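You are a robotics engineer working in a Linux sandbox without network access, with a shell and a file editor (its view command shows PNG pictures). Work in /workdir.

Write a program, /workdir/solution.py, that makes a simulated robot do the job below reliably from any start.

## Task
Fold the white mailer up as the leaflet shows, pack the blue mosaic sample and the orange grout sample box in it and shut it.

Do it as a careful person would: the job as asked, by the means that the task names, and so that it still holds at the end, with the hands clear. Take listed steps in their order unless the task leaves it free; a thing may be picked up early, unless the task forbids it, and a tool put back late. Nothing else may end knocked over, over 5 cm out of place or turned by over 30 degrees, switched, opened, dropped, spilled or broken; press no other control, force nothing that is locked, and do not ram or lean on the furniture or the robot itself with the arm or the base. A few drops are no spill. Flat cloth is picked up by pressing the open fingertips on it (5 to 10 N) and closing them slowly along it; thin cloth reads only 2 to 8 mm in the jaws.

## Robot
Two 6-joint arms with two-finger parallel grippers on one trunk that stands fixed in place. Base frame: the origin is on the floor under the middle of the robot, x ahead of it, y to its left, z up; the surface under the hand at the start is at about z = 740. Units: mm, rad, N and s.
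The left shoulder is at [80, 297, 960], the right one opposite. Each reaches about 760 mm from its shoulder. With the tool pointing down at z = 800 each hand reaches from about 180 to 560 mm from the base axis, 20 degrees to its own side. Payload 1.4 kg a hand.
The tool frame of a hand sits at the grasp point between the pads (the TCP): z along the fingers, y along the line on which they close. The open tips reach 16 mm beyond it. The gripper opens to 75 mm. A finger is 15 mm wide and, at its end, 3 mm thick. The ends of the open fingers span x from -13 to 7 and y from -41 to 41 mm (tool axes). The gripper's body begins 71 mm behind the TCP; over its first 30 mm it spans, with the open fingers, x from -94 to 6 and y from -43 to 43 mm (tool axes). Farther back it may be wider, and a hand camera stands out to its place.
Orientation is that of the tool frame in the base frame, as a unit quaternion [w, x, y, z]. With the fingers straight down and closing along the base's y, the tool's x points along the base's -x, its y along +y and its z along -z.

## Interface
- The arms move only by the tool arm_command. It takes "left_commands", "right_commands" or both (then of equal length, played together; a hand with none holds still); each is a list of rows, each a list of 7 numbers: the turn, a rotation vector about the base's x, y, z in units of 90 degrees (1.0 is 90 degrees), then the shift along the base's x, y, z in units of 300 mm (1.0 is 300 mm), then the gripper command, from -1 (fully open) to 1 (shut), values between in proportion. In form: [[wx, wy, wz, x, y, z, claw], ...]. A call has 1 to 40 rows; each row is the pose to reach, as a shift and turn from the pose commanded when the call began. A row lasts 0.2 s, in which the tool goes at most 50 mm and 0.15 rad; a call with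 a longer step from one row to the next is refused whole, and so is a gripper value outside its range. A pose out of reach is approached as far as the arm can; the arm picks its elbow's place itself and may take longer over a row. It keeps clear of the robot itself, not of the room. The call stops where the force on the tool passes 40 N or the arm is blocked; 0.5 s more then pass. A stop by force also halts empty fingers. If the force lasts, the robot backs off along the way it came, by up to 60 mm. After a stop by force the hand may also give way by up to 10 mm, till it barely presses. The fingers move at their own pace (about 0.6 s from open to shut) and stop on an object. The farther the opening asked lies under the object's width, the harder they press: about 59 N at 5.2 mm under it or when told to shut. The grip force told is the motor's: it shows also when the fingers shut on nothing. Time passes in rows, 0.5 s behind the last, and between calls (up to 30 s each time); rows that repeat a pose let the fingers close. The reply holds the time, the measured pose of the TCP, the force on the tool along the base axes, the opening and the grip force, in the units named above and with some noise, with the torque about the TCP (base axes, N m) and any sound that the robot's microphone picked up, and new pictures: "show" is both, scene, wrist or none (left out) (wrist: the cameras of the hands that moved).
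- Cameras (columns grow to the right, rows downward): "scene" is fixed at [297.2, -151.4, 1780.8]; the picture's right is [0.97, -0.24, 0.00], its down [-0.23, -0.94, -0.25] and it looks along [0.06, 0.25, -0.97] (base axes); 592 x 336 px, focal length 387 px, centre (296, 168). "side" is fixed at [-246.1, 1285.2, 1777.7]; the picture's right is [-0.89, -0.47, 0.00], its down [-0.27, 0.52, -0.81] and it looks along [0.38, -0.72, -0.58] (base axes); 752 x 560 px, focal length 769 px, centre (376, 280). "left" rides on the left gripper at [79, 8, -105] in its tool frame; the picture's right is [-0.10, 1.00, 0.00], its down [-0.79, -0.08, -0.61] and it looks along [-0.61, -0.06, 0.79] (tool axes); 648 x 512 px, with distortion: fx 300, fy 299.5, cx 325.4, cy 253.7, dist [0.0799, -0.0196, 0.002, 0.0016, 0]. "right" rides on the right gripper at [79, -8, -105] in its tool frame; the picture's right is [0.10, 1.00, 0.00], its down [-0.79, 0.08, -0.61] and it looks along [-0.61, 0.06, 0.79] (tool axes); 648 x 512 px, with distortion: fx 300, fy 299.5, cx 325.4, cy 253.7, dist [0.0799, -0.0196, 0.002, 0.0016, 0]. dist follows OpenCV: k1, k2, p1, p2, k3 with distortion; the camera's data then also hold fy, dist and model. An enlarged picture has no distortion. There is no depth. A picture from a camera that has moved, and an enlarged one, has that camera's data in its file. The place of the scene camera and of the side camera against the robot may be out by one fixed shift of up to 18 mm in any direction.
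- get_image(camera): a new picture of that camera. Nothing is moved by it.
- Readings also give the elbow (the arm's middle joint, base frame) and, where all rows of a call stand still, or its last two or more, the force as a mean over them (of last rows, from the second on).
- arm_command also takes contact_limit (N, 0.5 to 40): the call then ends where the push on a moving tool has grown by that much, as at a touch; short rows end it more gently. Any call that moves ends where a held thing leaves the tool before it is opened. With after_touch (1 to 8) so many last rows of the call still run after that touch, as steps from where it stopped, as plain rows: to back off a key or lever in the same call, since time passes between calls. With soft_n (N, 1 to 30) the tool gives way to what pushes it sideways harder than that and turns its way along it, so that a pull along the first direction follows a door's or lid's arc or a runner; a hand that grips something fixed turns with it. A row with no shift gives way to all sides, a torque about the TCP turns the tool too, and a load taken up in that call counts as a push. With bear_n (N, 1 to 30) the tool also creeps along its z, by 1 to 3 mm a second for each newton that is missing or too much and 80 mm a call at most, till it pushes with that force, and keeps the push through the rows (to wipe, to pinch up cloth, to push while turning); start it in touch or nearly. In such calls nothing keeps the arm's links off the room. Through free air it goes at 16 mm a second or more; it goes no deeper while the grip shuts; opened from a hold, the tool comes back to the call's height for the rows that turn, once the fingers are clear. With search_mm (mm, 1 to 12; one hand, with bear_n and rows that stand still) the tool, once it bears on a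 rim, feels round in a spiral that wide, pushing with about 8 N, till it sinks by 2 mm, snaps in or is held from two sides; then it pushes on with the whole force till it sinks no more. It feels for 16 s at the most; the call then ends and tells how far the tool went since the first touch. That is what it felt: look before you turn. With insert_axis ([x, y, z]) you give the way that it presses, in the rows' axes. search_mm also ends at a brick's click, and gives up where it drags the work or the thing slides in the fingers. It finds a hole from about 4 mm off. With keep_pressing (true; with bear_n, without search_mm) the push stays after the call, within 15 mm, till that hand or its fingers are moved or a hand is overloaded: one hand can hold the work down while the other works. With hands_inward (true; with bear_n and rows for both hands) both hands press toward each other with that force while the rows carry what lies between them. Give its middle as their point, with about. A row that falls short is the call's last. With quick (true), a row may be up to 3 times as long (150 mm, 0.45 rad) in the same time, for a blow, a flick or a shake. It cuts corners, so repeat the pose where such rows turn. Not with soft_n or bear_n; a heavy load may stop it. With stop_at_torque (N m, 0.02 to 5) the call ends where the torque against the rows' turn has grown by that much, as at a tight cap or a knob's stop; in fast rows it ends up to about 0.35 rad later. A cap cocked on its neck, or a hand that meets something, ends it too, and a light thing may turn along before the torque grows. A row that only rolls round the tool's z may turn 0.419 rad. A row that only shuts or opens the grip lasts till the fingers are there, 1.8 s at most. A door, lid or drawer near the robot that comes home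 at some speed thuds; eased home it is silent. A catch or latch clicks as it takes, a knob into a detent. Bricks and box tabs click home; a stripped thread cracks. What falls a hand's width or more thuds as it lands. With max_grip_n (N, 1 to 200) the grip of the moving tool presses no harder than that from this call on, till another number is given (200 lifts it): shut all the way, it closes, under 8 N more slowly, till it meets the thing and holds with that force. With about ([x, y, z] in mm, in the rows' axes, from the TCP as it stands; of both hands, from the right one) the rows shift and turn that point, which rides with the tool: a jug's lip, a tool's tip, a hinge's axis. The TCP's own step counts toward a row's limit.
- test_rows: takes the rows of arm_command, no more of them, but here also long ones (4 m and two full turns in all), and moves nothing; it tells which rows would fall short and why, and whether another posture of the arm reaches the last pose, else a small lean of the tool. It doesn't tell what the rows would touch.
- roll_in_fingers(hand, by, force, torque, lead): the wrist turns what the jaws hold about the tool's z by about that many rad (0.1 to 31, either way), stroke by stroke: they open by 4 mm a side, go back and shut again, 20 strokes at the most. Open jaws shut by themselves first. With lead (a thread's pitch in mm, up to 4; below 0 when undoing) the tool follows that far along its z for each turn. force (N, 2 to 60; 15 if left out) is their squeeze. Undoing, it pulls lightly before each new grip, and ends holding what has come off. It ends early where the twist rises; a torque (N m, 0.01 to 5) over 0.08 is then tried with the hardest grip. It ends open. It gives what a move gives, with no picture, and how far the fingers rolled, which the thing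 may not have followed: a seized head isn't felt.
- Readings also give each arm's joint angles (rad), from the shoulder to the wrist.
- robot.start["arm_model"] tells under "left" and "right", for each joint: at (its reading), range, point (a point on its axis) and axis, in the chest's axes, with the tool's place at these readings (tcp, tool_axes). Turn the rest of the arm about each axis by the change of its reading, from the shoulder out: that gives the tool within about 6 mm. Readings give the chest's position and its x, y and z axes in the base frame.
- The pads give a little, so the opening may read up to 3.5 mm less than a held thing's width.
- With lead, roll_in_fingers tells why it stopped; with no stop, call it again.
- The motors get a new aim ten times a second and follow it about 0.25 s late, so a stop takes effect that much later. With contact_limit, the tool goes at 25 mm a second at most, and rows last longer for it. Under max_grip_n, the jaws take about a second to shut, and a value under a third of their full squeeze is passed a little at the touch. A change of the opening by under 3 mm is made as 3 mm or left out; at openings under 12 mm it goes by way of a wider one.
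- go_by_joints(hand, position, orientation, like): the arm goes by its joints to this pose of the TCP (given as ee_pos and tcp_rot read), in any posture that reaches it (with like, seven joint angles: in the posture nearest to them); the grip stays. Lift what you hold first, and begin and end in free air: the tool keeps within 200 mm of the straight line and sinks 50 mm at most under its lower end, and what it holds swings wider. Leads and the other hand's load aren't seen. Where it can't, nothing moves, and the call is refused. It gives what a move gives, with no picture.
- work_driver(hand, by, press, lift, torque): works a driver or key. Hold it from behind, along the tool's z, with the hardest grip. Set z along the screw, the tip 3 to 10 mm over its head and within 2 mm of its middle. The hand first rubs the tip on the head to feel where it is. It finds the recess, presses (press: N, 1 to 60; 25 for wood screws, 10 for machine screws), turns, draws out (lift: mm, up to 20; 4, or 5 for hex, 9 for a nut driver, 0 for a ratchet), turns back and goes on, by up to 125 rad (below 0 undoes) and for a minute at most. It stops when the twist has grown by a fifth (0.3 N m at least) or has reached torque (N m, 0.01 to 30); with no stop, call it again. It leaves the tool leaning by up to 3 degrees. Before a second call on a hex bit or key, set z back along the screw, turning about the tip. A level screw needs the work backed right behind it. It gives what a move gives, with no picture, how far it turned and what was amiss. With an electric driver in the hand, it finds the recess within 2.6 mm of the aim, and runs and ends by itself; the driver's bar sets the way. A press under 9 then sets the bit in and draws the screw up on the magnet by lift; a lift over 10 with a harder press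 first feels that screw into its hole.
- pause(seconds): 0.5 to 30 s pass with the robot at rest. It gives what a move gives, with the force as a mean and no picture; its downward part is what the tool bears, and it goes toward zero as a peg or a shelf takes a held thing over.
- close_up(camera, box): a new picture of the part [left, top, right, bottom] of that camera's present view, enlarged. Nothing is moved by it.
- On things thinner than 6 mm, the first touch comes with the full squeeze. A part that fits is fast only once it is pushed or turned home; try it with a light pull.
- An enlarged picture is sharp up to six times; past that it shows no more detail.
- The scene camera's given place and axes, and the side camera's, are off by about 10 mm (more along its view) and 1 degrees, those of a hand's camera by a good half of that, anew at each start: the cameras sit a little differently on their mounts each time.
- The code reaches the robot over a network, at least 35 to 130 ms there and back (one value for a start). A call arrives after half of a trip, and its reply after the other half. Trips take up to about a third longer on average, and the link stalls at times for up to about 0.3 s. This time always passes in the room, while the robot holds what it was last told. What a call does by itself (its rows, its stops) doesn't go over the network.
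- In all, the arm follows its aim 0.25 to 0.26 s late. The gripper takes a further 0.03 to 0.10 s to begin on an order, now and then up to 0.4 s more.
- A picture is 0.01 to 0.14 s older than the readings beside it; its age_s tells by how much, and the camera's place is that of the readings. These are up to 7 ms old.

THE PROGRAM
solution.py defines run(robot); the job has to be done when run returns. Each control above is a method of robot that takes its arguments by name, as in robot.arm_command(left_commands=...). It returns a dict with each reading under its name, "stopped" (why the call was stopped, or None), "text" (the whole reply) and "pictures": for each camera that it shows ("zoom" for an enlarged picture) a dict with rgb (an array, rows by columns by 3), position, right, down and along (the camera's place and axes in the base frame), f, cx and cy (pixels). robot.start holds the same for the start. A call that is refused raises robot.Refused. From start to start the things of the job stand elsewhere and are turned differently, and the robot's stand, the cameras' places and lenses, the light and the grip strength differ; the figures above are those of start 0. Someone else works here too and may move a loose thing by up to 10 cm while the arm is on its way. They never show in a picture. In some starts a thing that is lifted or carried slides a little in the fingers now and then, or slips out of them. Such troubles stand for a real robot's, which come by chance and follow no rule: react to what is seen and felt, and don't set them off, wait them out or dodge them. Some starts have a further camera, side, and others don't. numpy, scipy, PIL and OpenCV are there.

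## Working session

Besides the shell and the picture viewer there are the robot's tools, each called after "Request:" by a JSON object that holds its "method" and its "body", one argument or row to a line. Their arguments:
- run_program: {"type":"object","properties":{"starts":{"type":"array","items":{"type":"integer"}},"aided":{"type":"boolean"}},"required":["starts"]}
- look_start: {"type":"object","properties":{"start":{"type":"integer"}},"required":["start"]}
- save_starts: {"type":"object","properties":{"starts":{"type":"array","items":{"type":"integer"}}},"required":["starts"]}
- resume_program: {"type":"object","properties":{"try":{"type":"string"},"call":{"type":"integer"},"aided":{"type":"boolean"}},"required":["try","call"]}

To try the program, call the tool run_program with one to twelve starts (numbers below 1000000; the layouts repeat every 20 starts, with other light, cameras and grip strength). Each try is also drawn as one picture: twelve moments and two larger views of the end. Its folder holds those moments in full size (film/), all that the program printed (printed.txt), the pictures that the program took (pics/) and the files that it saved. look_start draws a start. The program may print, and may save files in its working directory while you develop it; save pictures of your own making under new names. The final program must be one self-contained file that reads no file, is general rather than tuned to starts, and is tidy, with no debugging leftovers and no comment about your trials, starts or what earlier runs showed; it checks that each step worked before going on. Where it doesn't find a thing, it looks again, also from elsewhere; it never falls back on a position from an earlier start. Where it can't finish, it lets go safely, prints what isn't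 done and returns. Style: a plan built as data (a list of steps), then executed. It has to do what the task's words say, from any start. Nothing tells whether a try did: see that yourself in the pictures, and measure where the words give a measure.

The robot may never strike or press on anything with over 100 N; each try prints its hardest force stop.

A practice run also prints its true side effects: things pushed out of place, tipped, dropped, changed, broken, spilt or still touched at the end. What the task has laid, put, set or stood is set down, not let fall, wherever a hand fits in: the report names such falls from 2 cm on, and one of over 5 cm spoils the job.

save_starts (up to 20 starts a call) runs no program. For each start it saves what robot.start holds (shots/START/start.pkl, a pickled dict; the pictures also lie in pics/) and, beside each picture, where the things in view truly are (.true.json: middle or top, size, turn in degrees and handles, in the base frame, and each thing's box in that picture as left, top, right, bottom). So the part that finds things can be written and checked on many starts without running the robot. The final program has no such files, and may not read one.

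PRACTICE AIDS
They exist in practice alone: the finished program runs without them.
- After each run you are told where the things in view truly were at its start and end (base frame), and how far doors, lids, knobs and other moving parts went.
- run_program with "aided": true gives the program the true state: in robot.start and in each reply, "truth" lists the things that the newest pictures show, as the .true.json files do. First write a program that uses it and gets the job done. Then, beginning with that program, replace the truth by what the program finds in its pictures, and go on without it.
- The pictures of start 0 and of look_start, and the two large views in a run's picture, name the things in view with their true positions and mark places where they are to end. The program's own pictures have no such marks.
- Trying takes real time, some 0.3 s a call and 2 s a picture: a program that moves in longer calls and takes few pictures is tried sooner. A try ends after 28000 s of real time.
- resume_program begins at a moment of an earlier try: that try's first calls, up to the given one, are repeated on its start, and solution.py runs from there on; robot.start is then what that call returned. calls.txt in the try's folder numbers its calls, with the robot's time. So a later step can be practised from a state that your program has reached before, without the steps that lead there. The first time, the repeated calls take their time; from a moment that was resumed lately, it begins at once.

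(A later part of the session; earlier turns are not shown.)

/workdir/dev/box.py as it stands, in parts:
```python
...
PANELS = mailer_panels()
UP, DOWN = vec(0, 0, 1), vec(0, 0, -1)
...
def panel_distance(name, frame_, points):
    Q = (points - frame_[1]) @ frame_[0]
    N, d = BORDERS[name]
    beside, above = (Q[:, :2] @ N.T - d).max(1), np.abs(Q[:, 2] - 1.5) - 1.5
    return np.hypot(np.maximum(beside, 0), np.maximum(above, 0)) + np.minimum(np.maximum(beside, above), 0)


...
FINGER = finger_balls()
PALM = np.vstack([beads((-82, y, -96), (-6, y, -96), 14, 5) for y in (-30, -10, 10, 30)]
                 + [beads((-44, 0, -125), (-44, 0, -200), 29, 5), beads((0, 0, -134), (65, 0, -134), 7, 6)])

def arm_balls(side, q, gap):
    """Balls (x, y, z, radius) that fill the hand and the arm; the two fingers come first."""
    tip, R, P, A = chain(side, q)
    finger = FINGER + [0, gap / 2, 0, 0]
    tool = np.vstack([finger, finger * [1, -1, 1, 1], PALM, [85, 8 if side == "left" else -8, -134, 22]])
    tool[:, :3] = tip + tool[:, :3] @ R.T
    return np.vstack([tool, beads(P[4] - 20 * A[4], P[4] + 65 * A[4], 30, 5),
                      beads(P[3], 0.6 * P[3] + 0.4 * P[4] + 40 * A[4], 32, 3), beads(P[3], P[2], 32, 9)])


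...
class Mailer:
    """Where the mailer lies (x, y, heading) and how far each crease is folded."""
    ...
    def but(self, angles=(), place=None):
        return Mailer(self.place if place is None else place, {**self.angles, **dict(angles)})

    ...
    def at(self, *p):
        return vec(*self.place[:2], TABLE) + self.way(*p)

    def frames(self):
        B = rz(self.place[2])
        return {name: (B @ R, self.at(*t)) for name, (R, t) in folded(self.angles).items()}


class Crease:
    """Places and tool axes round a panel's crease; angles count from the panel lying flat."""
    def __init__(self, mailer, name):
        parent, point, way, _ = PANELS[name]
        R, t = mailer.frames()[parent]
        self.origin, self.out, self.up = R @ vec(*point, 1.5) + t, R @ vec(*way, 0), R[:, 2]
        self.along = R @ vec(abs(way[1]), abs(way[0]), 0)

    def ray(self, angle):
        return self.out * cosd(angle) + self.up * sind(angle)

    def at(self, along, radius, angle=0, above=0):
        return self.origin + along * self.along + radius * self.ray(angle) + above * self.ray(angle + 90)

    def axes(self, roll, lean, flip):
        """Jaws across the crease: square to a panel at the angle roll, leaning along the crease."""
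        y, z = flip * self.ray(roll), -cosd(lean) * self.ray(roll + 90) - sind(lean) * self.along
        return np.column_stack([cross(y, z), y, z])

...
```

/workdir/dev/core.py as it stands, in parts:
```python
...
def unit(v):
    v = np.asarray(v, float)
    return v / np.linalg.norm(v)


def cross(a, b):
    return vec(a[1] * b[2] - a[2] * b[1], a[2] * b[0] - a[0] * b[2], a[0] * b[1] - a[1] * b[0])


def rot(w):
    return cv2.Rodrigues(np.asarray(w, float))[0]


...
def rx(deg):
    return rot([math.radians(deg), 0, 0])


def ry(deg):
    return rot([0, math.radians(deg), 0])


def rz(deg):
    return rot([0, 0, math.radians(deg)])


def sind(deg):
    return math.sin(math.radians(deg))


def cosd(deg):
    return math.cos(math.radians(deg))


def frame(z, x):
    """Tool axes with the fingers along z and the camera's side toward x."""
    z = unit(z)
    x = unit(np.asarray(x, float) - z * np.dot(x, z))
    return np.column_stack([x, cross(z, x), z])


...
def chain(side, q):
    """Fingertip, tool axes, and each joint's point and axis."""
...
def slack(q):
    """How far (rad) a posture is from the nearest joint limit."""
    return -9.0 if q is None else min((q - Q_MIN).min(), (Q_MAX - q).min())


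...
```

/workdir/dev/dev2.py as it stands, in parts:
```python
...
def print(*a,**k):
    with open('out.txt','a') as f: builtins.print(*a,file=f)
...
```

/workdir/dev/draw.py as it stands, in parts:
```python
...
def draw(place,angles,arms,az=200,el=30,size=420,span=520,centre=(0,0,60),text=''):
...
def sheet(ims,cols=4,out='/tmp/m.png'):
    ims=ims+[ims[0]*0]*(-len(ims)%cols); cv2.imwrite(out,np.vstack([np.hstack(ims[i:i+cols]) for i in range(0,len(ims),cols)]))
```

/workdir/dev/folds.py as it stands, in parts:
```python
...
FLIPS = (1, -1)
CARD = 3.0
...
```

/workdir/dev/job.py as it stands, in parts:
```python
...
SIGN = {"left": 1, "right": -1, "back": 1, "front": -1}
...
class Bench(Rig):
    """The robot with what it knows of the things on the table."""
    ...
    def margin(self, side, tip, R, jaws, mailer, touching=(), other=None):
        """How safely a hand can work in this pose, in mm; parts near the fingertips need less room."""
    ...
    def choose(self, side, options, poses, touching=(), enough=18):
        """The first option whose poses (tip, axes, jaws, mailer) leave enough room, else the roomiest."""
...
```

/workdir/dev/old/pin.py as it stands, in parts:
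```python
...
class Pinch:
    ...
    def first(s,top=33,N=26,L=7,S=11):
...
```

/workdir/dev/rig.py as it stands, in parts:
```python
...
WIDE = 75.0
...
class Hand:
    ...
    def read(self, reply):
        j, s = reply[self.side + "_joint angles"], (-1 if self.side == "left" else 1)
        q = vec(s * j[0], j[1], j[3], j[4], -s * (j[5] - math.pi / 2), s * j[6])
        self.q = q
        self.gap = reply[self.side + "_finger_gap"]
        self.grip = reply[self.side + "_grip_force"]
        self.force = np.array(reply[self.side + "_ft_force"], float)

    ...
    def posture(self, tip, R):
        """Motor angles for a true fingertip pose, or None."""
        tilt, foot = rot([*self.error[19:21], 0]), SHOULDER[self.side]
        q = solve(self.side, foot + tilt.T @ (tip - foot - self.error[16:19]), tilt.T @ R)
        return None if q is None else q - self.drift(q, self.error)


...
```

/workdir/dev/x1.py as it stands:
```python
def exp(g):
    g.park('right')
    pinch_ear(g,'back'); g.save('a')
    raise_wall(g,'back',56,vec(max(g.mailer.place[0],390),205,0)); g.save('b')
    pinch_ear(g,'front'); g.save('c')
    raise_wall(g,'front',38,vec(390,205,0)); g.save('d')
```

View /workdir/runs/042_start3/film.png

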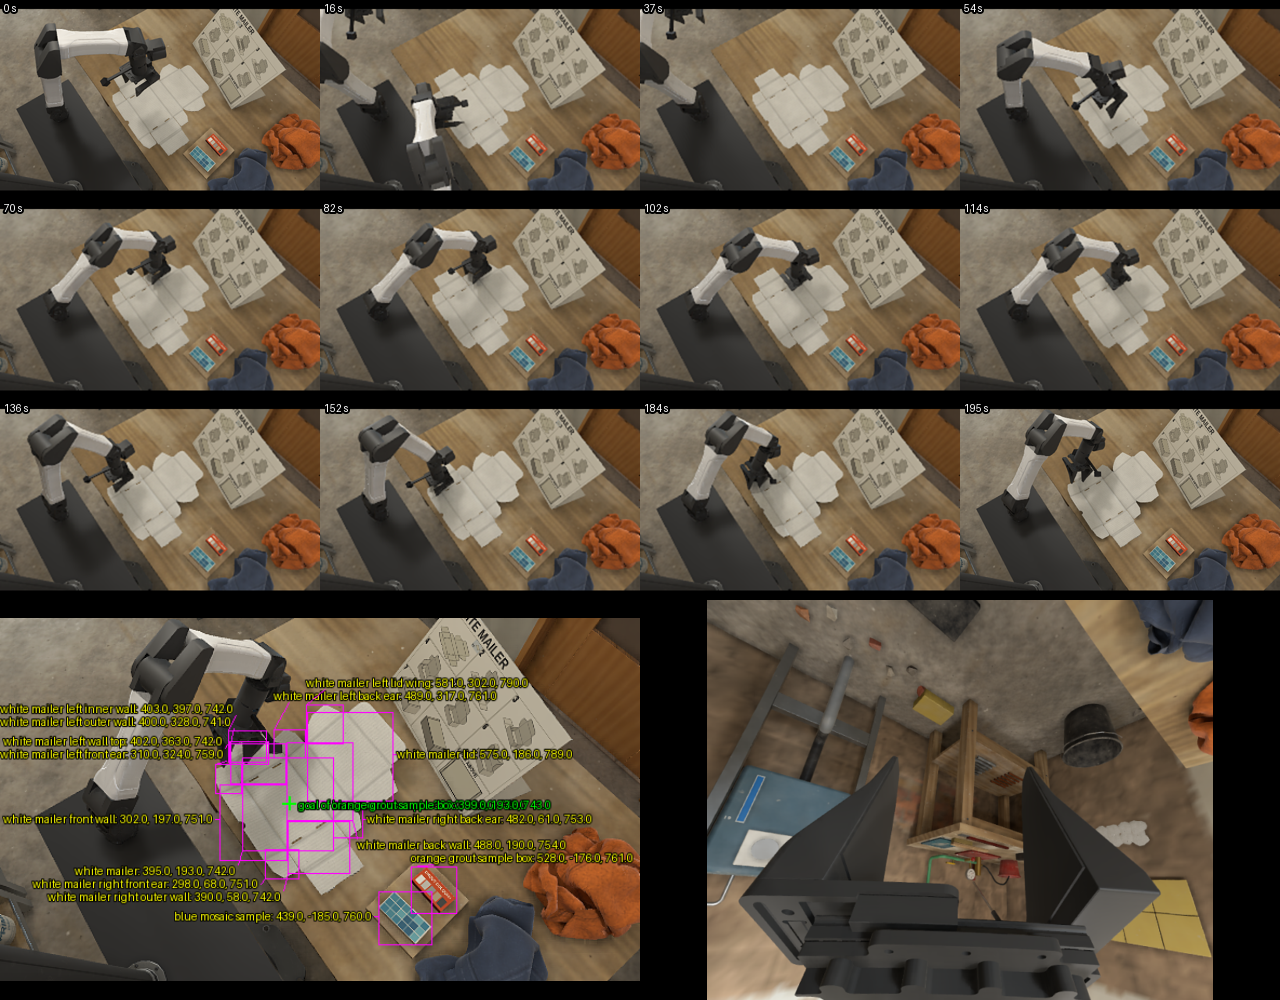

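```bash
cd /workdir/dev
python3 - <<'E'
s=open('box.py').read()
s=s.replace('''def arm_balls(side, q, gap):
    """Balls (x, y, z, radius) that fill the hand and the arm; the two fingers come first."""
    tip, R, P, A = chain(side, q)
    finger = FINGER + [0, gap / 2, 0, 0]
    tool = np.vstack([finger, finger * [1, -1, 1, 1], PALM,''','''def fingers(gap):
    finger = FINGER + [0, gap / 2, 0, 0]
    return np.vstack([finger, finger * [1, -1, 1, 1]])


def arm_balls(side, q, gap):
    """Balls (x, y, z, radius) that fill the hand and the arm; the two fingers come first."""
    tip, R, P, A = chain(side, q)
    tool = np.vstack([fingers(gap), PALM,''')
s=s.replace('''        parent, point, way, _ = PANELS[name]
        R, t = mailer.frames()[parent]
''','''        parent, point, way, outline = PANELS[name]
        R, t = mailer.frames()[parent]
        self.width = ((np.array(outline) - point) @ way).max()
        self.stiffness = 0.022 * np.ptp(np.array(outline) @ np.abs(way[::-1]))
''')
s+='''
    def angle_of(self, way):
        return (math.degrees(math.atan2(way @ self.up, way @ self.out)) + 90) % 360 - 90

    def torque(self, angle):
        """About what the crease asks (N mm) when it is first bent this far."""
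        return self.stiffness * (0.4 * angle + 8.6)
'''
open('box.py','w').write(s)
E
cat >> folds.py <<'E'


def aimed(mailer, x, y, spin):
    """Tool axes with the wrist x degrees toward the lid and y to the left of the tips, the camera turned by spin from the lid's side."""
    z = -mailer.way(math.tan(math.radians(x)), math.tan(math.radians(y)), 1)
    return rot(cross(DOWN, unit(z)) * math.acos(-unit(z)[2]) / max(np.linalg.norm(cross(DOWN, unit(z))), 1e-9)) @ frame(DOWN, mailer.way(cosd(spin), sind(spin), 0))


def meet(mailer, name, start, way, R):
    """Where the tips stand when the shut fingers, coming from start along way, meet the panel."""
    balls, frame_, tip = fingers(0), mailer.frames()[name], start
    for _ in range(25):
        tip = tip + way * (panel_distance(name, frame_, tip + balls[:, :3] @ R.T) - balls[:, 3]).min()
    return tip


def pushing(mailer, name, angle, along, depth, R):
    """The stop at which the shut fingers, reaching depth past the panel's edge, hold it at that angle."""
    crease = Crease(mailer, name)
    slope = max(angle, crease.angle_of(-R[:, 2]))
    way = crease.ray(slope + 90)
    tip = meet(mailer.but({name: angle}), name, crease.at(along, crease.width, angle) - depth * crease.ray(slope) - 25 * way, way, R)
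    return tip, R, 0, crease.ray(angle + 90) * crease.torque(angle) / (crease.width - depth)


def hold_floor(bench, side):
    """Pins the floor to the table with the open fingers."""
    hand, mailer, s = bench.hands[side], bench.mailer, SIGN[side]
    spot = mailer.at(30, 35 * s, CARD)
    lean, spin = bench.choose(side, product((35, 25), (90 + 90 * s, 90 - 90 * s)), lambda lean, spin: [
        (spot, aimed(mailer, lean / 2, 0, spin), WIDE, mailer.but({"front": 150}))], ("floor",))
E
python3 - <<'E'
s=open('/workdir/dev/folds.py').read()
s=s[:s.index('\n\ndef hold_floor')]
open('/workdir/dev/folds.py','w').write(s)
E
cat plan0.py
```

```text
# offline planning helpers
exec(''.join(open('/workdir/dev/'+f).read() for f in('core.py','box.py','draw.py')))
import itertools
np.set_printoptions(precision=1,suppress=True,linewidth=200)
DEPTH=np.r_[-FINGER[:,2],-FINGER[:,2],np.full(len(PALM)+18,200.)]
def world(place): return vec(place[0],place[1],TABLE),rz(place[2])
def tool(place,angles,panel,P,z,x):
    O,B=world(place); R,t=folded(angles)[panel]
    return O+B@(R@vec(*P)+t),B@R@frame(z,x)
def check(side,tip,R,gap,place,angles,skip=(),other=None):
    """worst margin (mm; joint slack as 100mm/rad) and its name"""
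    q=solve(side,tip,R); s=slack(q)
    if s<0: return -50+max(s,-.5)*100,'ik',q
    O,B=world(place); A=arm_balls(side,q,gap); P=(A[:,:3]-O)@B; r=A[:,3]; far=DEPTH>12
    out={'ik':s*100,'table':((P[:,2]-r)*np.clip(80/DEPTH,1,6))[far].min(),'plat':(block_distance(A[:,:3],(-100,-450,795),(160,450,860))-r).min()-15}
    for n,f in folded(angles).items():
        m=DEPTH>=200 if n in skip else far
        out[n]=((panel_distance(n,f,P[m])-r[m])*np.clip(80/DEPTH[m],1,4)).min()
    if other is not None: out['other']=(np.linalg.norm(A[:,None,:3]-other[None,:,:3],axis=2)-A[:,None,3]-other[None,:,3]).min()-12
    k=min(out,key=out.get); return out[k],k,q
def worst(items,floor=-1e9):
    w=(1e9,'')
    for it in items:
        c=check(*it); w=min(w,c[:2])
        if w[0]<floor: break
    return w
```

```bash
cd /workdir/dev; python3 - <<'E'
s=open('folds.py').read()
a=s.index('def aimed'); b=s.index('def meet')
s=s[:a]+s[b:]
open('folds.py','w').write(s)
s=open('box.py').read()
s=s.replace('''    def frames(self):
        B =''','''    def axes(self, x, y, spin):
        """Tool axes: the wrist leans x degrees toward the lid and y to the left; the camera is turned by spin from the lid's side."""
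        return rz(self.place[2]) @ ry(x) @ rx(-y) @ frame(DOWN, (cosd(spin), sind(spin), 0))

    def frames(self):
        B =''')
open('box.py','w').write(s)
E
cat > pl.py <<'E'
# offline planning on the current code: exec(open('pl.py').read())
exec(''.join(open('/workdir/dev/'+f).read() for f in('core.py','vis.py','rig.py','calib.py','box.py','job.py','folds.py','draw.py')))
import pickle
np.set_printoptions(precision=1,suppress=True,linewidth=200)
class _F: start=pickle.load(open('/workdir/shots/3/start.pkl','rb'))
g=Bench(_F); g.leaflet=640
def bal(side,tip,R,jaws):
    q=g.hands[side].posture(tip,R); return g.balls(side,q,jaws) if slack(q)>=0 else None
def worst(side,poses,touch=(),other=None,floor=-1e9):
    w=(1e9,'')
    for p in poses:
        w=min(w,g.margin(side,*p,touch,other))
        if w[0]<floor: break
    return round(float(w[0]),1),w[1]
def pic(m,arms,az=150,el=28,text='',**k):
    return draw(m.place,m.angles,{s:(g.hands[s].posture(t,R),j) for s,(t,R,j) in arms.items()},az,el,text=text,**k)
E
cat > /tmp/a.py <<'E'
exec(open('/workdir/dev/pl.py').read())
m=Mailer((392,203,0),{'front':19,'back':23,'left front ear':16,'left back ear':16})
H=[]
for X,Y in((30,-40),(35,-20),(30,-55)):
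  for x,y,sp in product((-20,-10,0,10),(-45,-35,-25),(0,45,-45,90,-90,135,-135,180)):
    tip,R=m.at(X,Y,3),m.axes(x,y,sp)
    if abs(R[2,1])>0.02: 
        # level the jaws by rolling about the fingers
        z=R[:,2]; yy=unit(cross(z,UP)); yy*=np.sign(yy@R[:,1]+1e-9); R2=np.column_stack([cross(yy,z),yy,z])
        if R2[:,1]@R[:,1]<0.92: continue
        R=R2
    w=worst('right',[(tip,R,75,m.but({'front':a})) for a in(19,90,120,150)],('floor',))
    if w[0]>5: H.append((X,Y,x,y,sp,w,tip,R))
print(len(H))
S=[]
for al,x,y,sp in product((10,30,50),(-25,-30),(0,15,30),(0,180,90,-90)):
    R=m.axes(x,y,sp); P=[(pushing(m,'front',a,al,16,R)[0],R,0,m.but({'front':a})) for a in(19,40,65,90,120,150)]
    w=worst('left',P,('front',))
    if w[0]>3: S.append((al,x,y,sp,w,P)); print(S[-1][:5])
res=[]
for h in H:
    o=bal('right',h[6],h[7],75)
    for s in S:
        if s[1]!=-25: continue
        w=worst('left',s[5][-2:],('front',),o); res.append((min(w[0],h[5][0],s[4][0]),h[:6],s[:5],w))
for al in(10,30,50):
  for r in sorted([r for r in res if r[2][0]==al],key=lambda r:-r[0])[:6]: print(r)
E
time python3 /tmp/a.py
```

```text
0
real	0m2.071s
user	0m1.987s
sys	0m0.135s
```

```bash
cd /workdir/dev; cat > /tmp/b.py <<'E'
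exec(open('/workdir/dev/pl.py').read())
m=Mailer((392,203,0),{'front':19,'back':23,'left front ear':16,'left back ear':16})
for sp in(0,90,180,-90):
  tip,R=m.at(30,-40,3),m.axes(0,-30,sp)
  print(sp,R[:,2],[g.margin('right',tip,R,75,m.but({'front':a}),('floor',)) for a in(19,150)])
  R=m.axes(-25,0,sp)
  print([(pushing(m,'front',a,30,16,R)[0]-m.at(0,0,0),g.margin('left',pushing(m,'front',a,30,16,R)[0],R,0,m.but({'front':a}),('front',))) for a in(19,90,150)])
E
python3 /tmp/b.py
```

```text
0 [ 0.   0.5 -0.9] [(np.float64(-114.67856913445797), 'reach'), (np.float64(-114.67856913445797), 'reach')]
[(array([-122.8,   30. ,    4.5]), (np.float64(-149.74245075624833), 'reach')), (array([-70.5,  30. ,  48.2]), (np.float64(-168.3700749936338), 'reach')), (array([-24.6,  30. ,  26.6]), (np.float64(-177.27976311932795), 'reach'))]
90 [ 0.   0.5 -0.9] [(np.float64(-133.0730513473153), 'reach'), (np.float64(-133.0730513473153), 'reach')]
[(array([-122.4,   30. ,    4.7]), (np.float64(1.0138198394110063), 'trunk')), (array([-68. ,  30. ,  48.2]), (np.float64(39.039630433768835), 'reach')), (array([-24.5,  30. ,  26.4]), (np.float64(51.63485609004912), 'reach'))]
180 [ 0.   0.5 -0.9] [(np.float64(-40.54006469303613), 'table'), (np.float64(-40.54006469303613), 'table')]
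[(array([-136. ,   30. ,   -1.7]), (np.float64(-65.50306861007084), 'trunk')), (array([-74.9,  30. ,  48.2]), (np.float64(-10.674155953790045), 'trunk')), (array([-24.6,  30. ,  26.7]), (np.float64(36.00632568425607), 'trunk'))]
-90 [ 0.   0.5 -0.9] [(np.float64(10.170549110999552), 'back'), (np.float64(-16.506907240725244), 'front')]
[(array([-122.4,   30. ,    4.7]), (np.float64(-1.743817773052406), 'trunk')), (array([-68. ,  30. ,  48.2]), (np.float64(26.388860083706422), 'reach')), (array([-24.5,  30. ,  26.4]), (np.float64(39.769947380927185), 'reach'))]
```

```bash
cd /workdir/dev; cat > /tmp/a.py <<'E'
exec(open('/workdir/dev/pl.py').read())
for place in((392,203,0),(380,205,0),(405,205,0)):
  print(place)
  m=Mailer(place,{'front':19,'back':23,'left front ear':16,'left back ear':16}); c=Crease(m,'back')
  res=[]
  for w0 in (74,):
   for al,r,lean,flip in product((-80,-88),(30,40),(-50,-58,-66,-74),FLIPS):
    P=[(c.at(al,r,a),c.axes(a-90,lean,flip),j,m.but({'back':a})) for a,j in((w0,36),(w0,3),(97,3))]
    res.append((worst('right',P,('back','right back ear')),w0,al,r,lean,flip))
  for r in sorted(res,reverse=True)[:5]: print(r)
  _,w0,al,r,lean,flip=sorted(res,reverse=True)[0]
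  o=bal('right',c.at(al,r,w0),c.axes(w0-90,lean,flip),36)
  for lean2,flip2 in product((0,10,20,-10),(1,)):
    P=[(c.at(127,33,a,3),c.axes(a-18,lean2,flip2),56,m.but({'back':a})) for a in(23,50,74)]
    print('  L',lean2,worst('left',P,('back','left back ear','left outer','left wing'),o))
  o=bal('right',c.at(al,r,95),c.axes(5,lean,flip),3); m=m.but({'back':95}); S=[]
  for al,x,y,sp in product((-30,0),(-5,-12,-20),(0,15,30),(180,135,90,-90)):
    R=m.axes(x,y,sp); P=[(pushing(m,'front',a,al,16,R)[0],R,0,m.but({'front':a})) for a in(19,40,65,90,120,150)]
    S.append((worst('left',P,('front',),o),al,x,y,sp))
  for r in sorted(S,reverse=True)[:10]: print('  S',r)
E
time python3 /tmp/a.py
```

```text
(392, 203, 0)
((-6.3, 'right wing'), 74, -88, 30, -58, -1)
((-6.4, 'right wing'), 74, -88, 40, -58, -1)
((-9.0, 'table'), 74, -80, 40, -66, -1)
((-9.0, 'table'), 74, -88, 40, -66, -1)
((-12.3, 'right wing'), 74, -80, 40, -58, -1)
  L 0 (22.6, 'floor')
  L 10 (26.3, 'table')
  L 20 (25.1, 'table')
  L -10 (12.4, 'floor')
  S ((17.7, 'flap'), 0, -12, 15, 90)
  S ((17.0, 'flap'), -30, -12, 30, 90)
  S ((15.2, 'other arm'), -30, -12, 15, 90)
  S ((14.9, 'flap'), 0, -12, 30, 90)
  S ((14.3, 'trunk'), 0, -20, 0, 90)
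  S ((14.3, 'other arm'), 0, -12, 0, 90)
  S ((13.7, 'flap'), 0, -12, 0, -90)
  S ((13.4, 'other arm'), -30, -20, 0, 90)
  S ((12.0, 'flap'), -30, -12, 15, -90)
  S ((11.2, 'flap'), 0, -12, 15, -90)
(380, 205, 0)
((-6.3, 'right wing'), 74, -88, 30, -58, -1)
((-6.4, 'right wing'), 74, -88, 40, -58, -1)
((-8.9, 'table'), 74, -80, 40, -66, -1)
((-8.9, 'table'), 74, -88, 40, -66, -1)
((-12.3, 'right wing'), 74, -80, 40, -58, -1)
  L 0 (22.7, 'floor')
  L 10 (26.4, 'table')
  L 20 (25.2, 'table')
  L -10 (12.5, 'floor')
  S ((14.3, 'other arm'), 0, -12, 0, 90)
  S ((13.7, 'flap'), 0, -12, 0, -90)
  S ((10.7, 'trunk'), 0, -12, 15, 90)
  S ((10.7, 'trunk'), -30, -12, 15, 90)
  S ((10.1, 'trunk'), 0, -12, 15, -90)
  S ((10.0, 'trunk'), -30, -12, 15, -90)
  S ((8.1, 'trunk'), 0, -12, 30, 90)
  S ((8.1, 'trunk'), -30, -12, 30, 90)
  S ((5.3, 'trunk'), 0, -20, 0, 90)
  S ((5.3, 'trunk'), 0, -20, 0, -90)
(405, 205, 0)
((-6.3, 'right wing'), 74, -88, 30, -58, -1)
((-6.4, 'right wing'), 74, -88, 40, -58, -1)
((-9.1, 'table'), 74, -80, 40, -66, -1)
((-9.1, 'table'), 74, -88, 40, -66, -1)
((-12.3, 'right wing'), 74, -80, 40, -58, -1)
  L 0 (22.5, 'floor')
  L 10 (26.2, 'table')
  L 20 (25.0, 'table')
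  L -10 (12.3, 'floor')
  S ((21.5, 'trunk'), 0, -20, 0, 90)
  S ((21.3, 'trunk'), -30, -20, 15, 90)
  S ((19.3, 'reach'), 0, -20, 15, 90)
  S ((17.3, 'flap'), 0, -12, 15, 90)
  S ((16.6, 'flap'), -30, -12, 30, 90)
  S ((16.3, 'reach'), 0, -20, 0, -90)
  S ((15.2, 'other arm'), -30, -12, 15, 90)
  S ((14.7, 'flap'), 0, -12, 30, 90)
  S ((14.3, 'other arm'), 0, -12, 0, 90)
  S ((13.5, 'flap'), 0, -12, 0, -90)
real	0m5.444s
user	0m5.537s
sys	0m0.068s
```

```bash
cd /workdir/dev; cat > /tmp/a.py <<'E'
exec(open('/workdir/dev/pl.py').read())
m=Mailer((398,205,0),{'front':19,'back':23,'left front ear':16,'left back ear':16}); c=Crease(m,'back')
for w0 in (72,80,90):
  for al in(-80,-86,-92):
    res=[]
    for r,lean in product((40,46,52,58),range(-58,-76,-2)):
      P=[(c.at(al,r,a),c.axes(a-90,lean,-1),j,m.but({'back':a})) for a,j in((w0,36),(97,3))]
      res.append((worst('right',P,('back','right back ear')),w0,al,r,lean))
    print(*sorted(res,reverse=True)[:3])
a=76; mm=m.but({'back':a})
arms={'right':(c.at(-86,52,a),c.axes(a-90,-68,-1),3),'left':(c.at(127,33,a,3),c.axes(a-18,10,1),56)}
sheet([pic(mm,arms,az,el,span=700) for az,el in((180,10),(-90,10),(-140,30))],3)
E
time python3 /tmp/a.py
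```

```text
((-6.1, 'right wing'), 72, -80, 58, -70) ((-6.2, 'right wing'), 72, -80, 58, -64) ((-6.2, 'right wing'), 72, -80, 58, -66)
((-5.4, 'right wing'), 72, -86, 58, -68) ((-5.7, 'right wing'), 72, -86, 58, -70) ((-5.9, 'right wing'), 72, -86, 58, -66)
((-4.8, 'right wing'), 72, -92, 58, -68) ((-4.8, 'right wing'), 72, -92, 58, -70) ((-4.9, 'right wing'), 72, -92, 58, -64)
((-6.1, 'right wing'), 80, -80, 58, -70) ((-6.1, 'right wing'), 80, -80, 58, -72) ((-6.2, 'right wing'), 80, -80, 58, -64)
((-5.4, 'right wing'), 80, -86, 58, -68) ((-5.7, 'right wing'), 80, -86, 58, -70) ((-5.9, 'right wing'), 80, -86, 58, -66)
((-4.8, 'right wing'), 80, -92, 58, -68) ((-4.8, 'right wing'), 80, -92, 58, -70) ((-4.9, 'right wing'), 80, -92, 58, -64)
((-6.1, 'right wing'), 90, -80, 58, -70) ((-6.1, 'right wing'), 90, -80, 58, -72) ((-6.2, 'right wing'), 90, -80, 58, -64)
((-4.9, 'right wing'), 90, -86, 58, -72) ((-5.4, 'right wing'), 90, -86, 58, -68) ((-5.7, 'right wing'), 90, -86, 58, -70)
((-4.8, 'right wing'), 90, -92, 58, -68) ((-4.8, 'right wing'), 90, -92, 58, -70) ((-4.8, 'right wing'), 90, -92, 58, -72)
real	0m1.908s
user	0m1.894s
sys	0m0.099s
```

View /tmp/m.png

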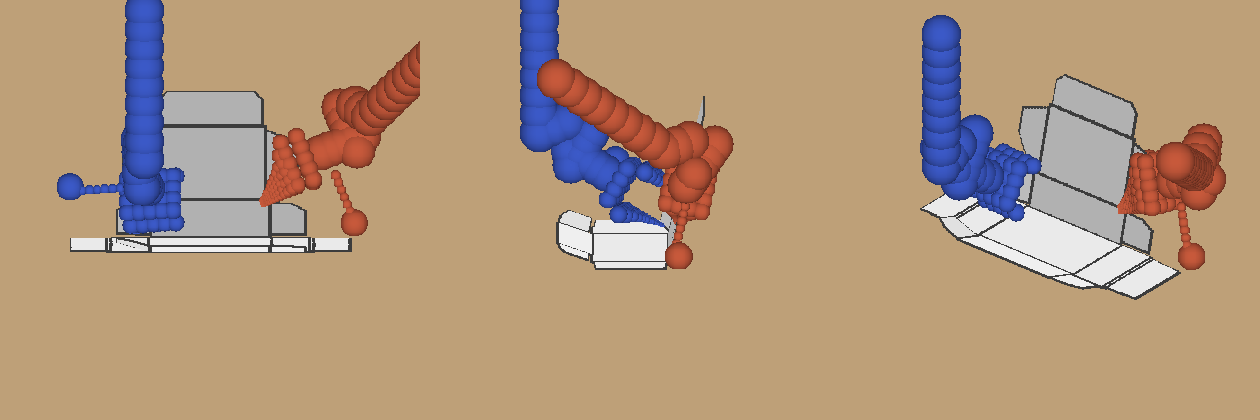

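```bash
cd /workdir/dev; cat > /tmp/a.py <<'E'
exec(open('/workdir/dev/pl.py').read())
m=Mailer((398,205,0),{'front':19,'back':23,'left front ear':16,'left back ear':16}); c=Crease(m,'back')
for w0 in (60,72,80):
 for flip in FLIPS:
  for al in(-80,-86,-92):
    res=[]
    for r,lean in product((28,34,40,46,52,58),range(-54,-86,-4)):
      P=[(c.at(al,r,a),c.axes(a-90,lean,flip),j,m.but({'back':a})) for a,j in((w0,36),(97,3))]
      res.append((worst('right',P,('back','right back ear','right wing','lid')),w0,flip,al,r,lean))
    print(*sorted(res,reverse=True)[:3])
E
time python3 /tmp/a.py
```

```text
((-141.5, 'reach'), 60, 1, -80, 58, -54) ((-142.0, 'reach'), 60, 1, -80, 52, -54) ((-142.5, 'reach'), 60, 1, -80, 46, -54)
((-139.6, 'reach'), 60, 1, -86, 58, -54) ((-140.2, 'reach'), 60, 1, -86, 52, -54) ((-140.7, 'reach'), 60, 1, -86, 46, -54)
((-137.7, 'reach'), 60, 1, -92, 58, -54) ((-138.2, 'reach'), 60, 1, -92, 52, -54) ((-138.8, 'reach'), 60, 1, -92, 46, -54)
((-6.5, 'right wing'), 60, -1, -80, 58, -66) ((-6.5, 'right wing'), 60, -1, -80, 46, -62) ((-6.5, 'right wing'), 60, -1, -80, 40, -62)
((-6.2, 'right wing'), 60, -1, -86, 58, -66) ((-6.3, 'table'), 60, -1, -86, 58, -70) ((-6.5, 'right wing'), 60, -1, -86, 58, -62)
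((-4.7, 'right wing'), 60, -1, -92, 58, -66) ((-6.3, 'table'), 60, -1, -92, 58, -70) ((-6.4, 'right wing'), 60, -1, -92, 58, -62)
((-139.7, 'reach'), 72, 1, -80, 58, -54) ((-140.0, 'reach'), 72, 1, -80, 52, -54) ((-140.3, 'reach'), 72, 1, -80, 46, -54)
((-138.1, 'reach'), 72, 1, -86, 58, -54) ((-138.4, 'reach'), 72, 1, -86, 52, -54) ((-138.7, 'reach'), 72, 1, -86, 46, -54)
((-136.5, 'reach'), 72, 1, -92, 58, -54) ((-136.8, 'reach'), 72, 1, -92, 52, -54) ((-137.1, 'reach'), 72, 1, -92, 46, -54)
((-6.1, 'right wing'), 72, -1, -80, 58, -70) ((-6.2, 'right wing'), 72, -1, -80, 58, -66) ((-6.2, 'right wing'), 72, -1, -80, 52, -66)
((-5.7, 'right wing'), 72, -1, -86, 58, -70) ((-5.9, 'right wing'), 72, -1, -86, 58, -66) ((-6.1, 'right wing'), 72, -1, -86, 52, -66)
((-2.7, 'table'), 72, -1, -92, 58, -70) ((-4.2, 'right wing'), 72, -1, -92, 58, -66) ((-6.1, 'right wing'), 72, -1, -92, 58, -62)
((-137.3, 'reach'), 80, 1, -80, 58, -54) ((-137.4, 'reach'), 80, 1, -80, 52, -54) ((-137.6, 'reach'), 80, 1, -80, 46, -54)
((-135.9, 'reach'), 80, 1, -86, 58, -54) ((-136.0, 'reach'), 80, 1, -86, 52, -54) ((-136.2, 'reach'), 80, 1, -86, 46, -54)
((-134.5, 'reach'), 80, 1, -92, 58, -54) ((-134.6, 'reach'), 80, 1, -92, 52, -54) ((-134.8, 'reach'), 80, 1, -92, 46, -54)
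((-6.1, 'right wing'), 80, -1, -80, 58, -70) ((-6.2, 'right wing'), 80, -1, -80, 58, -66) ((-6.2, 'right wing'), 80, -1, -80, 52, -66)
((-5.7, 'right wing'), 80, -1, -86, 58, -70) ((-5.9, 'right wing'), 80, -1, -86, 58, -66) ((-6.1, 'right wing'), 80, -1, -86, 52, -66)
((-2.6, 'right wing'), 80, -1, -92, 58, -70) ((-4.1, 'right wing'), 80, -1, -92, 58, -66) ((-6.1, 'right wing'), 80, -1, -92, 58, -62)
real	0m1.829s
user	0m1.988s
sys	0m0.040s
```

```bash
cd /workdir/dev; cat > /tmp/a.py <<'E'
exec(open('/workdir/dev/pl.py').read())
import sys
for wall,a0 in(('back',72),('front',60)):
 for place in product((340,390,440),(215,270),(-20,0,20)):
  m=Mailer(place,{'front':19,'back':23,'left front ear':16,'left back ear':16}); c=Crease(m,wall); res=[]
  for al,r,lean,flip in product((-115,-130,-145) if wall=='back' else (-40,-80,-130),(35,46),(-48,-54,-60,-66) if wall=='back' else (0,-15,-30,-45,-60),FLIPS):
    T=(wall,'right %s ear'%wall,'right wing')
    def f(a): return g.margin('right',c.at(al,r,a),c.axes(a-90,lean,flip),3,m.but({wall:a}),T)
    if f(90)[0]<3: continue
    hi=next(((a-4,f(a)[1]) for a in range(98,170,4) if f(a)[0]<3),(170,''))
    lo=next(((a+5,f(a)[1]) for a in range(85,10,-5) if f(a)[0]<3),(10,''))
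    res.append((hi[0]-max(0,lo[0]-a0)*3,hi,lo,al,r,lean,flip))
  print(wall,place,*[r[1:] for r in sorted(res,reverse=True)[:2]])
E
time python3 /tmp/a.py
```

```text
back (340, 215, -20) ((126, 'trunk'), (55, 'table'), -130, 46, -60, -1) ((122, 'trunk'), (55, 'table'), -145, 46, -60, -1)
back (340, 215, 0) ((146, 'trunk'), (50, 'reach'), -145, 35, -54, -1) ((146, 'reach'), (55, 'table'), -130, 46, -60, -1)
back (340, 215, 20) ((150, 'right inner'), (85, 'reach'), -130, 46, -60, -1) ((150, 'right inner'), (85, 'reach'), -145, 46, -54, -1)
back (340, 270, -20) ((126, 'trunk'), (55, 'table'), -130, 46, -60, -1) ((122, 'trunk'), (55, 'table'), -145, 46, -60, -1)
back (340, 270, 0) ((150, 'trunk'), (55, 'table'), -130, 46, -60, -1) ((150, 'trunk'), (55, 'table'), -145, 46, -60, -1)
back (340, 270, 20) ((150, 'right inner'), (90, 'reach'), -130, 46, -60, -1) ((150, 'right inner'), (90, 'reach'), -145, 46, -54, -1)
back (390, 215, -20) ((138, 'trunk'), (35, 'table'), -145, 46, -54, -1) ((138, 'trunk'), (35, 'table'), -145, 35, -48, -1)
back (390, 215, 0) ((150, 'right inner'), (65, 'reach'), -145, 46, -54, -1) ((150, 'right inner'), (65, 'reach'), -145, 35, -54, -1)
back (390, 215, 20)
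back (390, 270, -20) ((138, 'trunk'), (55, 'table'), -130, 46, -60, -1) ((138, 'trunk'), (45, 'table'), -145, 35, -54, -1)
back (390, 270, 0) ((150, 'right inner'), (70, 'reach'), -145, 46, -54, -1) ((150, 'right inner'), (70, 'reach'), -145, 35, -54, -1)
back (390, 270, 20)
back (440, 215, -20) ((150, 'trunk'), (40, 'reach'), -145, 46, -48, -1) ((150, 'right inner'), (55, 'table'), -130, 46, -60, -1)
back (440, 215, 0) ((150, 'right inner'), (70, 'reach'), -145, 46, -60, -1) ((150, 'right inner'), (75, 'reach'), -130, 46, -60, -1)
back (440, 215, 20)
back (440, 270, -20) ((154, 'trunk'), (45, 'reach'), -145, 46, -48, -1) ((150, 'right inner'), (55, 'table'), -130, 46, -60, -1)
back (440, 270, 0) ((150, 'right inner'), (80, 'reach'), -130, 46, -60, -1) ((150, 'right inner'), (80, 'reach'), -145, 46, -60, -1)
back (440, 270, 20)
front (340, 215, -20) ((154, 'right inner'), (80, 'trunk'), -40, 46, -45, 1) ((154, 'back'), (80, 'trunk'), -40, 46, -30, 1)
front (340, 215, 0) ((154, 'reach'), (70, 'trunk'), -130, 46, -45, 1) ((150, 'table'), (70, 'trunk'), -130, 35, -45, 1)
front (340, 215, 20) ((126, 'table'), (45, 'trunk'), -130, 46, -60, 1) ((126, 'right inner'), (50, 'table'), -130, 46, -45, -1)
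front (340, 270, -20) ((154, 'right inner'), (80, 'trunk'), -40, 46, -45, 1) ((150, 'right inner'), (80, 'trunk'), -40, 35, -45, 1)
front (340, 270, 0) ((150, 'table'), (70, 'trunk'), -130, 35, -45, 1) ((150, 'reach'), (70, 'trunk'), -130, 46, -45, 1)
front (340, 270, 20) ((126, 'reach'), (45, 'trunk'), -130, 46, -60, 1) ((122, 'reach'), (55, 'trunk'), -40, 46, -60, 1)
front (390, 215, -20) ((154, 'right inner'), (60, 'trunk'), -40, 46, -45, 1) ((154, 'reach'), (60, 'trunk'), -80, 35, -30, 1)
front (390, 215, 0) ((142, 'reach'), (55, 'trunk'), -130, 35, -45, 1) ((138, 'reach'), (55, 'trunk'), -80, 35, -45, 1)
front (390, 215, 20) ((118, 'reach'), (50, 'table'), -80, 46, -45, -1) ((118, 'reach'), (50, 'table'), -130, 46, -45, -1)
front (390, 270, -20) ((154, 'right inner'), (60, 'trunk'), -40, 46, -45, 1) ((154, 'right inner'), (65, 'trunk'), -80, 46, -45, 1)
front (390, 270, 0) ((134, 'reach'), (55, 'trunk'), -130, 46, -45, 1) ((134, 'reach'), (55, 'trunk'), -130, 35, -45, 1)
front (390, 270, 20) ((110, 'reach'), (50, 'table'), -130, 46, -45, -1) ((110, 'reach'), (30, 'trunk'), -40, 46, -60, 1)
front (440, 215, -20) ((154, 'right inner'), (60, 'trunk'), -130, 46, -45, 1) ((150, 'table'), (60, 'trunk'), -130, 35, -45, 1)
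front (440, 215, 0) ((130, 'reach'), (40, 'trunk'), -130, 35, -45, 1) ((126, 'table'), (45, 'trunk'), -130, 46, -60, 1)
front (440, 215, 20) ((106, 'reach'), (50, 'table'), -80, 46, -45, -1) ((106, 'reach'), (50, 'table'), -130, 46, -45, -1)
front (440, 270, -20) ((154, 'right inner'), (60, 'trunk'), -130, 46, -45, 1) ((150, 'table'), (60, 'trunk'), -130, 35, -45, 1)
front (440, 270, 0) ((126, 'table'), (45, 'trunk'), -130, 46, -60, 1) ((122, 'right inner'), (40, 'trunk'), -40, 46, -60, 1)
front (440, 270, 20) ((102, 'reach'), (50, 'table'), -130, 35, -60, 1) ((102, 'reach'), (30, 'table'), -130, 46, -60, 1)
real	0m13.399s
user	0m13.430s
sys	0m0.068s
```

```bash
cd /workdir/dev
cat > /tmp/a.py <<'E'
exec(open('/workdir/dev/pl.py').read())
g.leaflet=590
print('back')
for place in product((400,420,440),(270,),(-5,-10,-15,-20)):
  m=Mailer(place,{'left back ear':16}); c=Crease(m,'back'); res=[]; T=('back','right back ear','right wing')
  for al,r,lean in product((-125,-135,-145),(36,42,48),(-48,-52,-56,-60)):
    res.append((worst('right',[(c.at(al,r,a),c.axes(a-90,lean,-1),j,m.but({'back':a})) for a,j in((57,30),(100,3),(125,3),(148,3))],T),al,r,lean))
  L=max((worst('left',[(c.at(127,33,a+3,3),c.axes(a,le,1),56,m.but({'back':a+3})) for a in(25,40,56)],('back','left back ear','left outer','left wing')),le) for le in(-10,0,10,20))
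  print(place,*sorted(res,reverse=True)[:2],'L',L)
print('front')
for place in product((400,420,440),(210,270),(-20,-10,0,10)):
  m=Mailer(place,{'left back ear':16,'back':87,'left front ear':16}); c=Crease(m,'front'); T=('front','left front ear','left outer'); out=[]
  for top in(42,50,56):
    L=max((worst('left',[(c.at(127,33,a+3,3),c.axes(a,le,fl),56,m.but({'front':a+3})) for a in(-3,20,top)],T),le,fl) for le,fl in product((-30,-20,-10,0,10),FLIPS))
    a=top+3
    R=max((worst('right',[(c.at(al,40,a),c.axes(a-90,le,fl),30,m.but({'front':a}))],('front','right front ear')),al,le,fl) for al,le,fl in product((-40,-75),(0,-15,-30,-45,-55),FLIPS))
    out.append((top,L,R))
  print(place,*out,sep='\n   ')
E
time python3 /tmp/a.py
```

```text
back
(400, 270, -5) ((8.8, 'table'), -145, 42, -56) ((6.1, 'table'), -125, 48, -60) L ((19.2, 'floor'), 0)
(400, 270, -10) ((12.2, 'table'), -145, 48, -56) ((11.3, 'right wing'), -145, 48, -52) L ((19.2, 'floor'), 0)
(400, 270, -15) ((6.4, 'table'), -125, 48, -60) ((5.9, 'table'), -135, 36, -56) L ((13.6, 'reach'), 0)
(400, 270, -20) ((-2.2, 'table'), -125, 36, -60) ((-3.0, 'trunk'), -125, 36, -56) L ((9.0, 'floor'), -10)
(420, 270, -5) ((2.3, 'table'), -145, 42, -60) ((-0.8, 'reach'), -145, 48, -60) L ((20.1, 'reach'), 10)
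(420, 270, -10) ((12.1, 'table'), -145, 48, -56) ((10.2, 'right inner'), -145, 36, -52) L ((19.0, 'floor'), 0)
(420, 270, -15) ((12.2, 'table'), -145, 48, -56) ((11.3, 'right wing'), -145, 48, -52) L ((14.2, 'reach'), 0)
(420, 270, -20) ((6.6, 'trunk'), -135, 42, -56) ((6.4, 'table'), -125, 48, -60) L ((8.9, 'floor'), -10)
(440, 270, -5) ((-200.0, 'reach'), -125, 48, -48) ((-200.0, 'reach'), -125, 48, -52) L ((21.1, 'reach'), 10)
(440, 270, -10) ((6.0, 'table'), -125, 48, -60) ((6.0, 'table'), -135, 48, -60) L ((18.9, 'floor'), 0)
(440, 270, -15) ((12.1, 'table'), -145, 48, -56) ((11.3, 'right wing'), -145, 48, -52) L ((14.7, 'reach'), 0)
(440, 270, -20) ((12.3, 'table'), -145, 48, -56) ((11.4, 'right wing'), -145, 48, -52) L ((8.7, 'floor'), -10)
front
(400, 210, -20)
   (42, ((-23.4, 'left wing'), -10, 1), ((-16.0, 'trunk'), -75, -15, 1))
   (50, ((-29.1, 'lid'), -30, -1), ((4.5, 'trunk'), -40, -30, 1))
   (56, ((-31.8, 'lid'), -30, -1), ((24.0, 'trunk'), -40, -30, 1))
(400, 210, -10)
   (42, ((5.0, 'left wing'), 0, 1), ((-6.0, 'trunk'), -75, 0, 1))
   (50, ((-26.2, 'back'), -30, -1), ((17.3, 'trunk'), -40, -15, 1))
   (56, ((-105.5, 'reach'), -30, -1), ((38.7, 'trunk'), -40, -15, 1))
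(400, 210, 0)
   (42, ((11.9, 'reach'), 10, 1), ((-3.0, 'trunk'), -40, -55, 1))
   (50, ((-25.5, 'lid'), -30, -1), ((20.1, 'trunk'), -75, 0, 1))
   (56, ((-109.0, 'reach'), -30, -1), ((42.0, 'trunk'), -75, 0, 1))
(400, 210, 10)
   (42, ((22.9, 'reach'), 10, 1), ((17.5, 'trunk'), -75, -45, 1))
   (50, ((5.3, 'reach'), 10, 1), ((35.2, 'front'), -75, -45, 1))
   (56, ((-108.0, 'reach'), 10, 1), ((48.0, 'trunk'), -75, -30, 1))
(400, 270, -20)
   (42, ((-18.3, 'left wing'), -10, 1), ((-19.3, 'trunk'), -40, -30, 1))
   (50, ((-29.0, 'left wing'), -20, 1), ((4.9, 'trunk'), -40, -30, 1))
   (56, ((-28.6, 'lid'), -30, -1), ((19.0, 'trunk'), -75, -30, 1))
(400, 270, -10)
   (42, ((3.5, 'reach'), 0, 1), ((-10.6, 'trunk'), -75, -15, 1))
   (50, ((-28.8, 'flap'), -10, -1), ((15.1, 'trunk'), -75, -15, 1))
   (56, ((-32.8, 'lid'), -30, -1), ((27.5, 'trunk'), -40, -30, 1))
(400, 270, 0)
   (42, ((5.1, 'left wing'), 0, 1), ((-1.2, 'trunk'), -40, -55, 1))
   (50, ((-26.1, 'back'), -30, -1), ((18.5, 'trunk'), -75, -55, 1))
   (56, ((-101.6, 'reach'), -30, -1), ((40.4, 'trunk'), -75, -15, 1))
(400, 270, 10)
   (42, ((15.1, 'reach'), 10, 1), ((18.2, 'trunk'), -75, -45, 1))
   (50, ((-25.2, 'lid'), -10, -1), ((35.2, 'front'), -75, -45, 1))
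   (56, ((-104.9, 'reach'), -30, -1), ((48.0, 'trunk'), -75, -30, 1))
(420, 210, -20)
   (42, ((-26.6, 'lid'), -30, -1), ((-4.8, 'trunk'), -75, -15, 1))
   (50, ((-29.3, 'lid'), -30, -1), ((19.4, 'trunk'), -75, -15, 1))
   (56, ((-107.3, 'reach'), -30, -1), ((35.7, 'trunk'), -40, -30, 1))
(420, 210, -10)
   (42, ((-27.4, 'lid'), -30, -1), ((-2.8, 'trunk'), -40, -15, 1))
   (50, ((-26.4, 'back'), -30, -1), ((28.1, 'trunk'), -40, -15, 1))
   (56, ((-113.4, 'reach'), -30, -1), ((46.5, 'trunk'), -75, -15, 1))
(420, 210, 0)
   (42, ((4.9, 'reach'), 10, 1), ((7.2, 'trunk'), -40, -55, 1))
   (50, ((-103.7, 'reach'), -30, -1), ((32.2, 'trunk'), -75, 0, 1))
   (56, ((-117.1, 'reach'), -30, -1), ((53.2, 'trunk'), -40, -15, 1))
(420, 210, 10)
   (42, ((17.0, 'reach'), 10, 1), ((32.9, 'trunk'), -75, -45, 1))
   (50, ((-101.6, 'reach'), 10, 1), ((46.9, 'trunk'), -75, -30, 1))
   (56, ((-115.8, 'reach'), 10, 1), ((56.9, 'front'), -75, -15, 1))
(420, 270, -20)
   (42, ((-18.6, 'left wing'), -10, 1), ((-14.1, 'trunk'), -40, -30, 1))
   (50, ((-30.0, 'lid'), -20, -1), ((8.1, 'trunk'), -75, -30, 1))
   (56, ((-26.9, 'lid'), -30, -1), ((28.5, 'trunk'), -75, -30, 1))
(420, 270, -10)
   (42, ((-23.5, 'left wing'), -10, 1), ((-5.7, 'trunk'), -75, -15, 1))
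   (50, ((-29.1, 'lid'), -30, -1), ((18.3, 'trunk'), -40, -30, 1))
   (56, ((-103.7, 'reach'), -30, -1), ((40.7, 'trunk'), -40, -30, 1))
(420, 270, 0)
   (42, ((2.2, 'reach'), 0, 1), ((9.9, 'trunk'), -40, -55, 1))
   (50, ((-26.2, 'back'), -30, -1), ((30.0, 'trunk'), -75, -15, 1))
   (56, ((-109.5, 'reach'), -30, -1), ((48.9, 'front'), -75, -30, 1))
(420, 270, 10)
   (42, ((8.9, 'reach'), 10, 1), ((35.4, 'front'), -75, -45, 1))
   (50, ((-100.1, 'reach'), -30, -1), ((47.7, 'trunk'), -75, -30, 1))
   (56, ((-113.0, 'reach'), -30, -1), ((56.9, 'front'), -75, -15, 1))
(440, 210, -20)
   (42, ((-26.4, 'lid'), -30, -1), ((5.8, 'trunk'), -75, -15, 1))
   (50, ((-29.6, 'lid'), -30, -1), ((28.5, 'reach'), -75, -15, 1))
   (56, ((-115.8, 'reach'), -30, -1), ((47.3, 'right front ear'), -40, -30, 1))
(440, 210, -10)
   (42, ((-27.4, 'lid'), -30, -1), ((10.9, 'trunk'), -40, -15, 1))
   (50, ((-106.9, 'reach'), -30, -1), ((37.8, 'reach'), -40, -15, 1))
   (56, ((-122.4, 'reach'), -30, -1), ((57.0, 'front'), -75, -15, 1))
(440, 210, 0)
   (42, ((-26.2, 'lid'), -30, -1), ((24.6, 'trunk'), -75, -45, 1))
   (50, ((-111.7, 'reach'), -30, -1), ((44.6, 'reach'), -75, 0, 1))
   (56, ((-126.3, 'reach'), -30, -1), ((56.9, 'front'), -75, -15, 1))
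(440, 210, 10)
   (42, ((10.6, 'reach'), 10, 1), ((37.3, 'trunk'), -75, -30, 1))
   (50, ((-109.1, 'reach'), 10, 1), ((56.9, 'trunk'), -75, -15, 1))
   (56, ((-124.6, 'reach'), 10, 1), ((56.8, 'front'), -75, -15, 1))
(440, 270, -20)
   (42, ((-23.5, 'lid'), -30, -1), ((-8.3, 'trunk'), -40, -45, 1))
   (50, ((-32.0, 'lid'), -30, -1), ((19.9, 'trunk'), -75, -30, 1))
   (56, ((-103.0, 'reach'), -30, -1), ((40.6, 'reach'), -75, -30, 1))
(440, 270, -10)
   (42, ((-26.7, 'lid'), -30, -1), ((8.5, 'trunk'), -40, -55, 1))
   (50, ((-29.2, 'lid'), -30, -1), ((33.4, 'trunk'), -40, -30, 1))
   (56, ((-112.3, 'reach'), -30, -1), ((48.9, 'front'), -75, -30, 1))
(440, 270, 0)
   (42, ((-27.4, 'lid'), -30, -1), ((25.1, 'trunk'), -75, -45, 1))
   (50, ((-103.6, 'reach'), -30, -1), ((44.7, 'trunk'), -75, -15, 1))
   (56, ((-118.3, 'reach'), -30, -1), ((48.8, 'front'), -75, -30, 1))
(440, 270, 10)
   (42, ((2.1, 'reach'), 10, 1), ((38.0, 'trunk'), -75, -30, 1))
   (50, ((-108.1, 'reach'), -30, -1), ((57.0, 'front'), -75, -15, 1))
   (56, ((-121.9, 'reach'), -30, -1), ((56.8, 'front'), -75, -15, 1))
real	0m5.713s
user	0m5.901s
sys	0m0.016s
```

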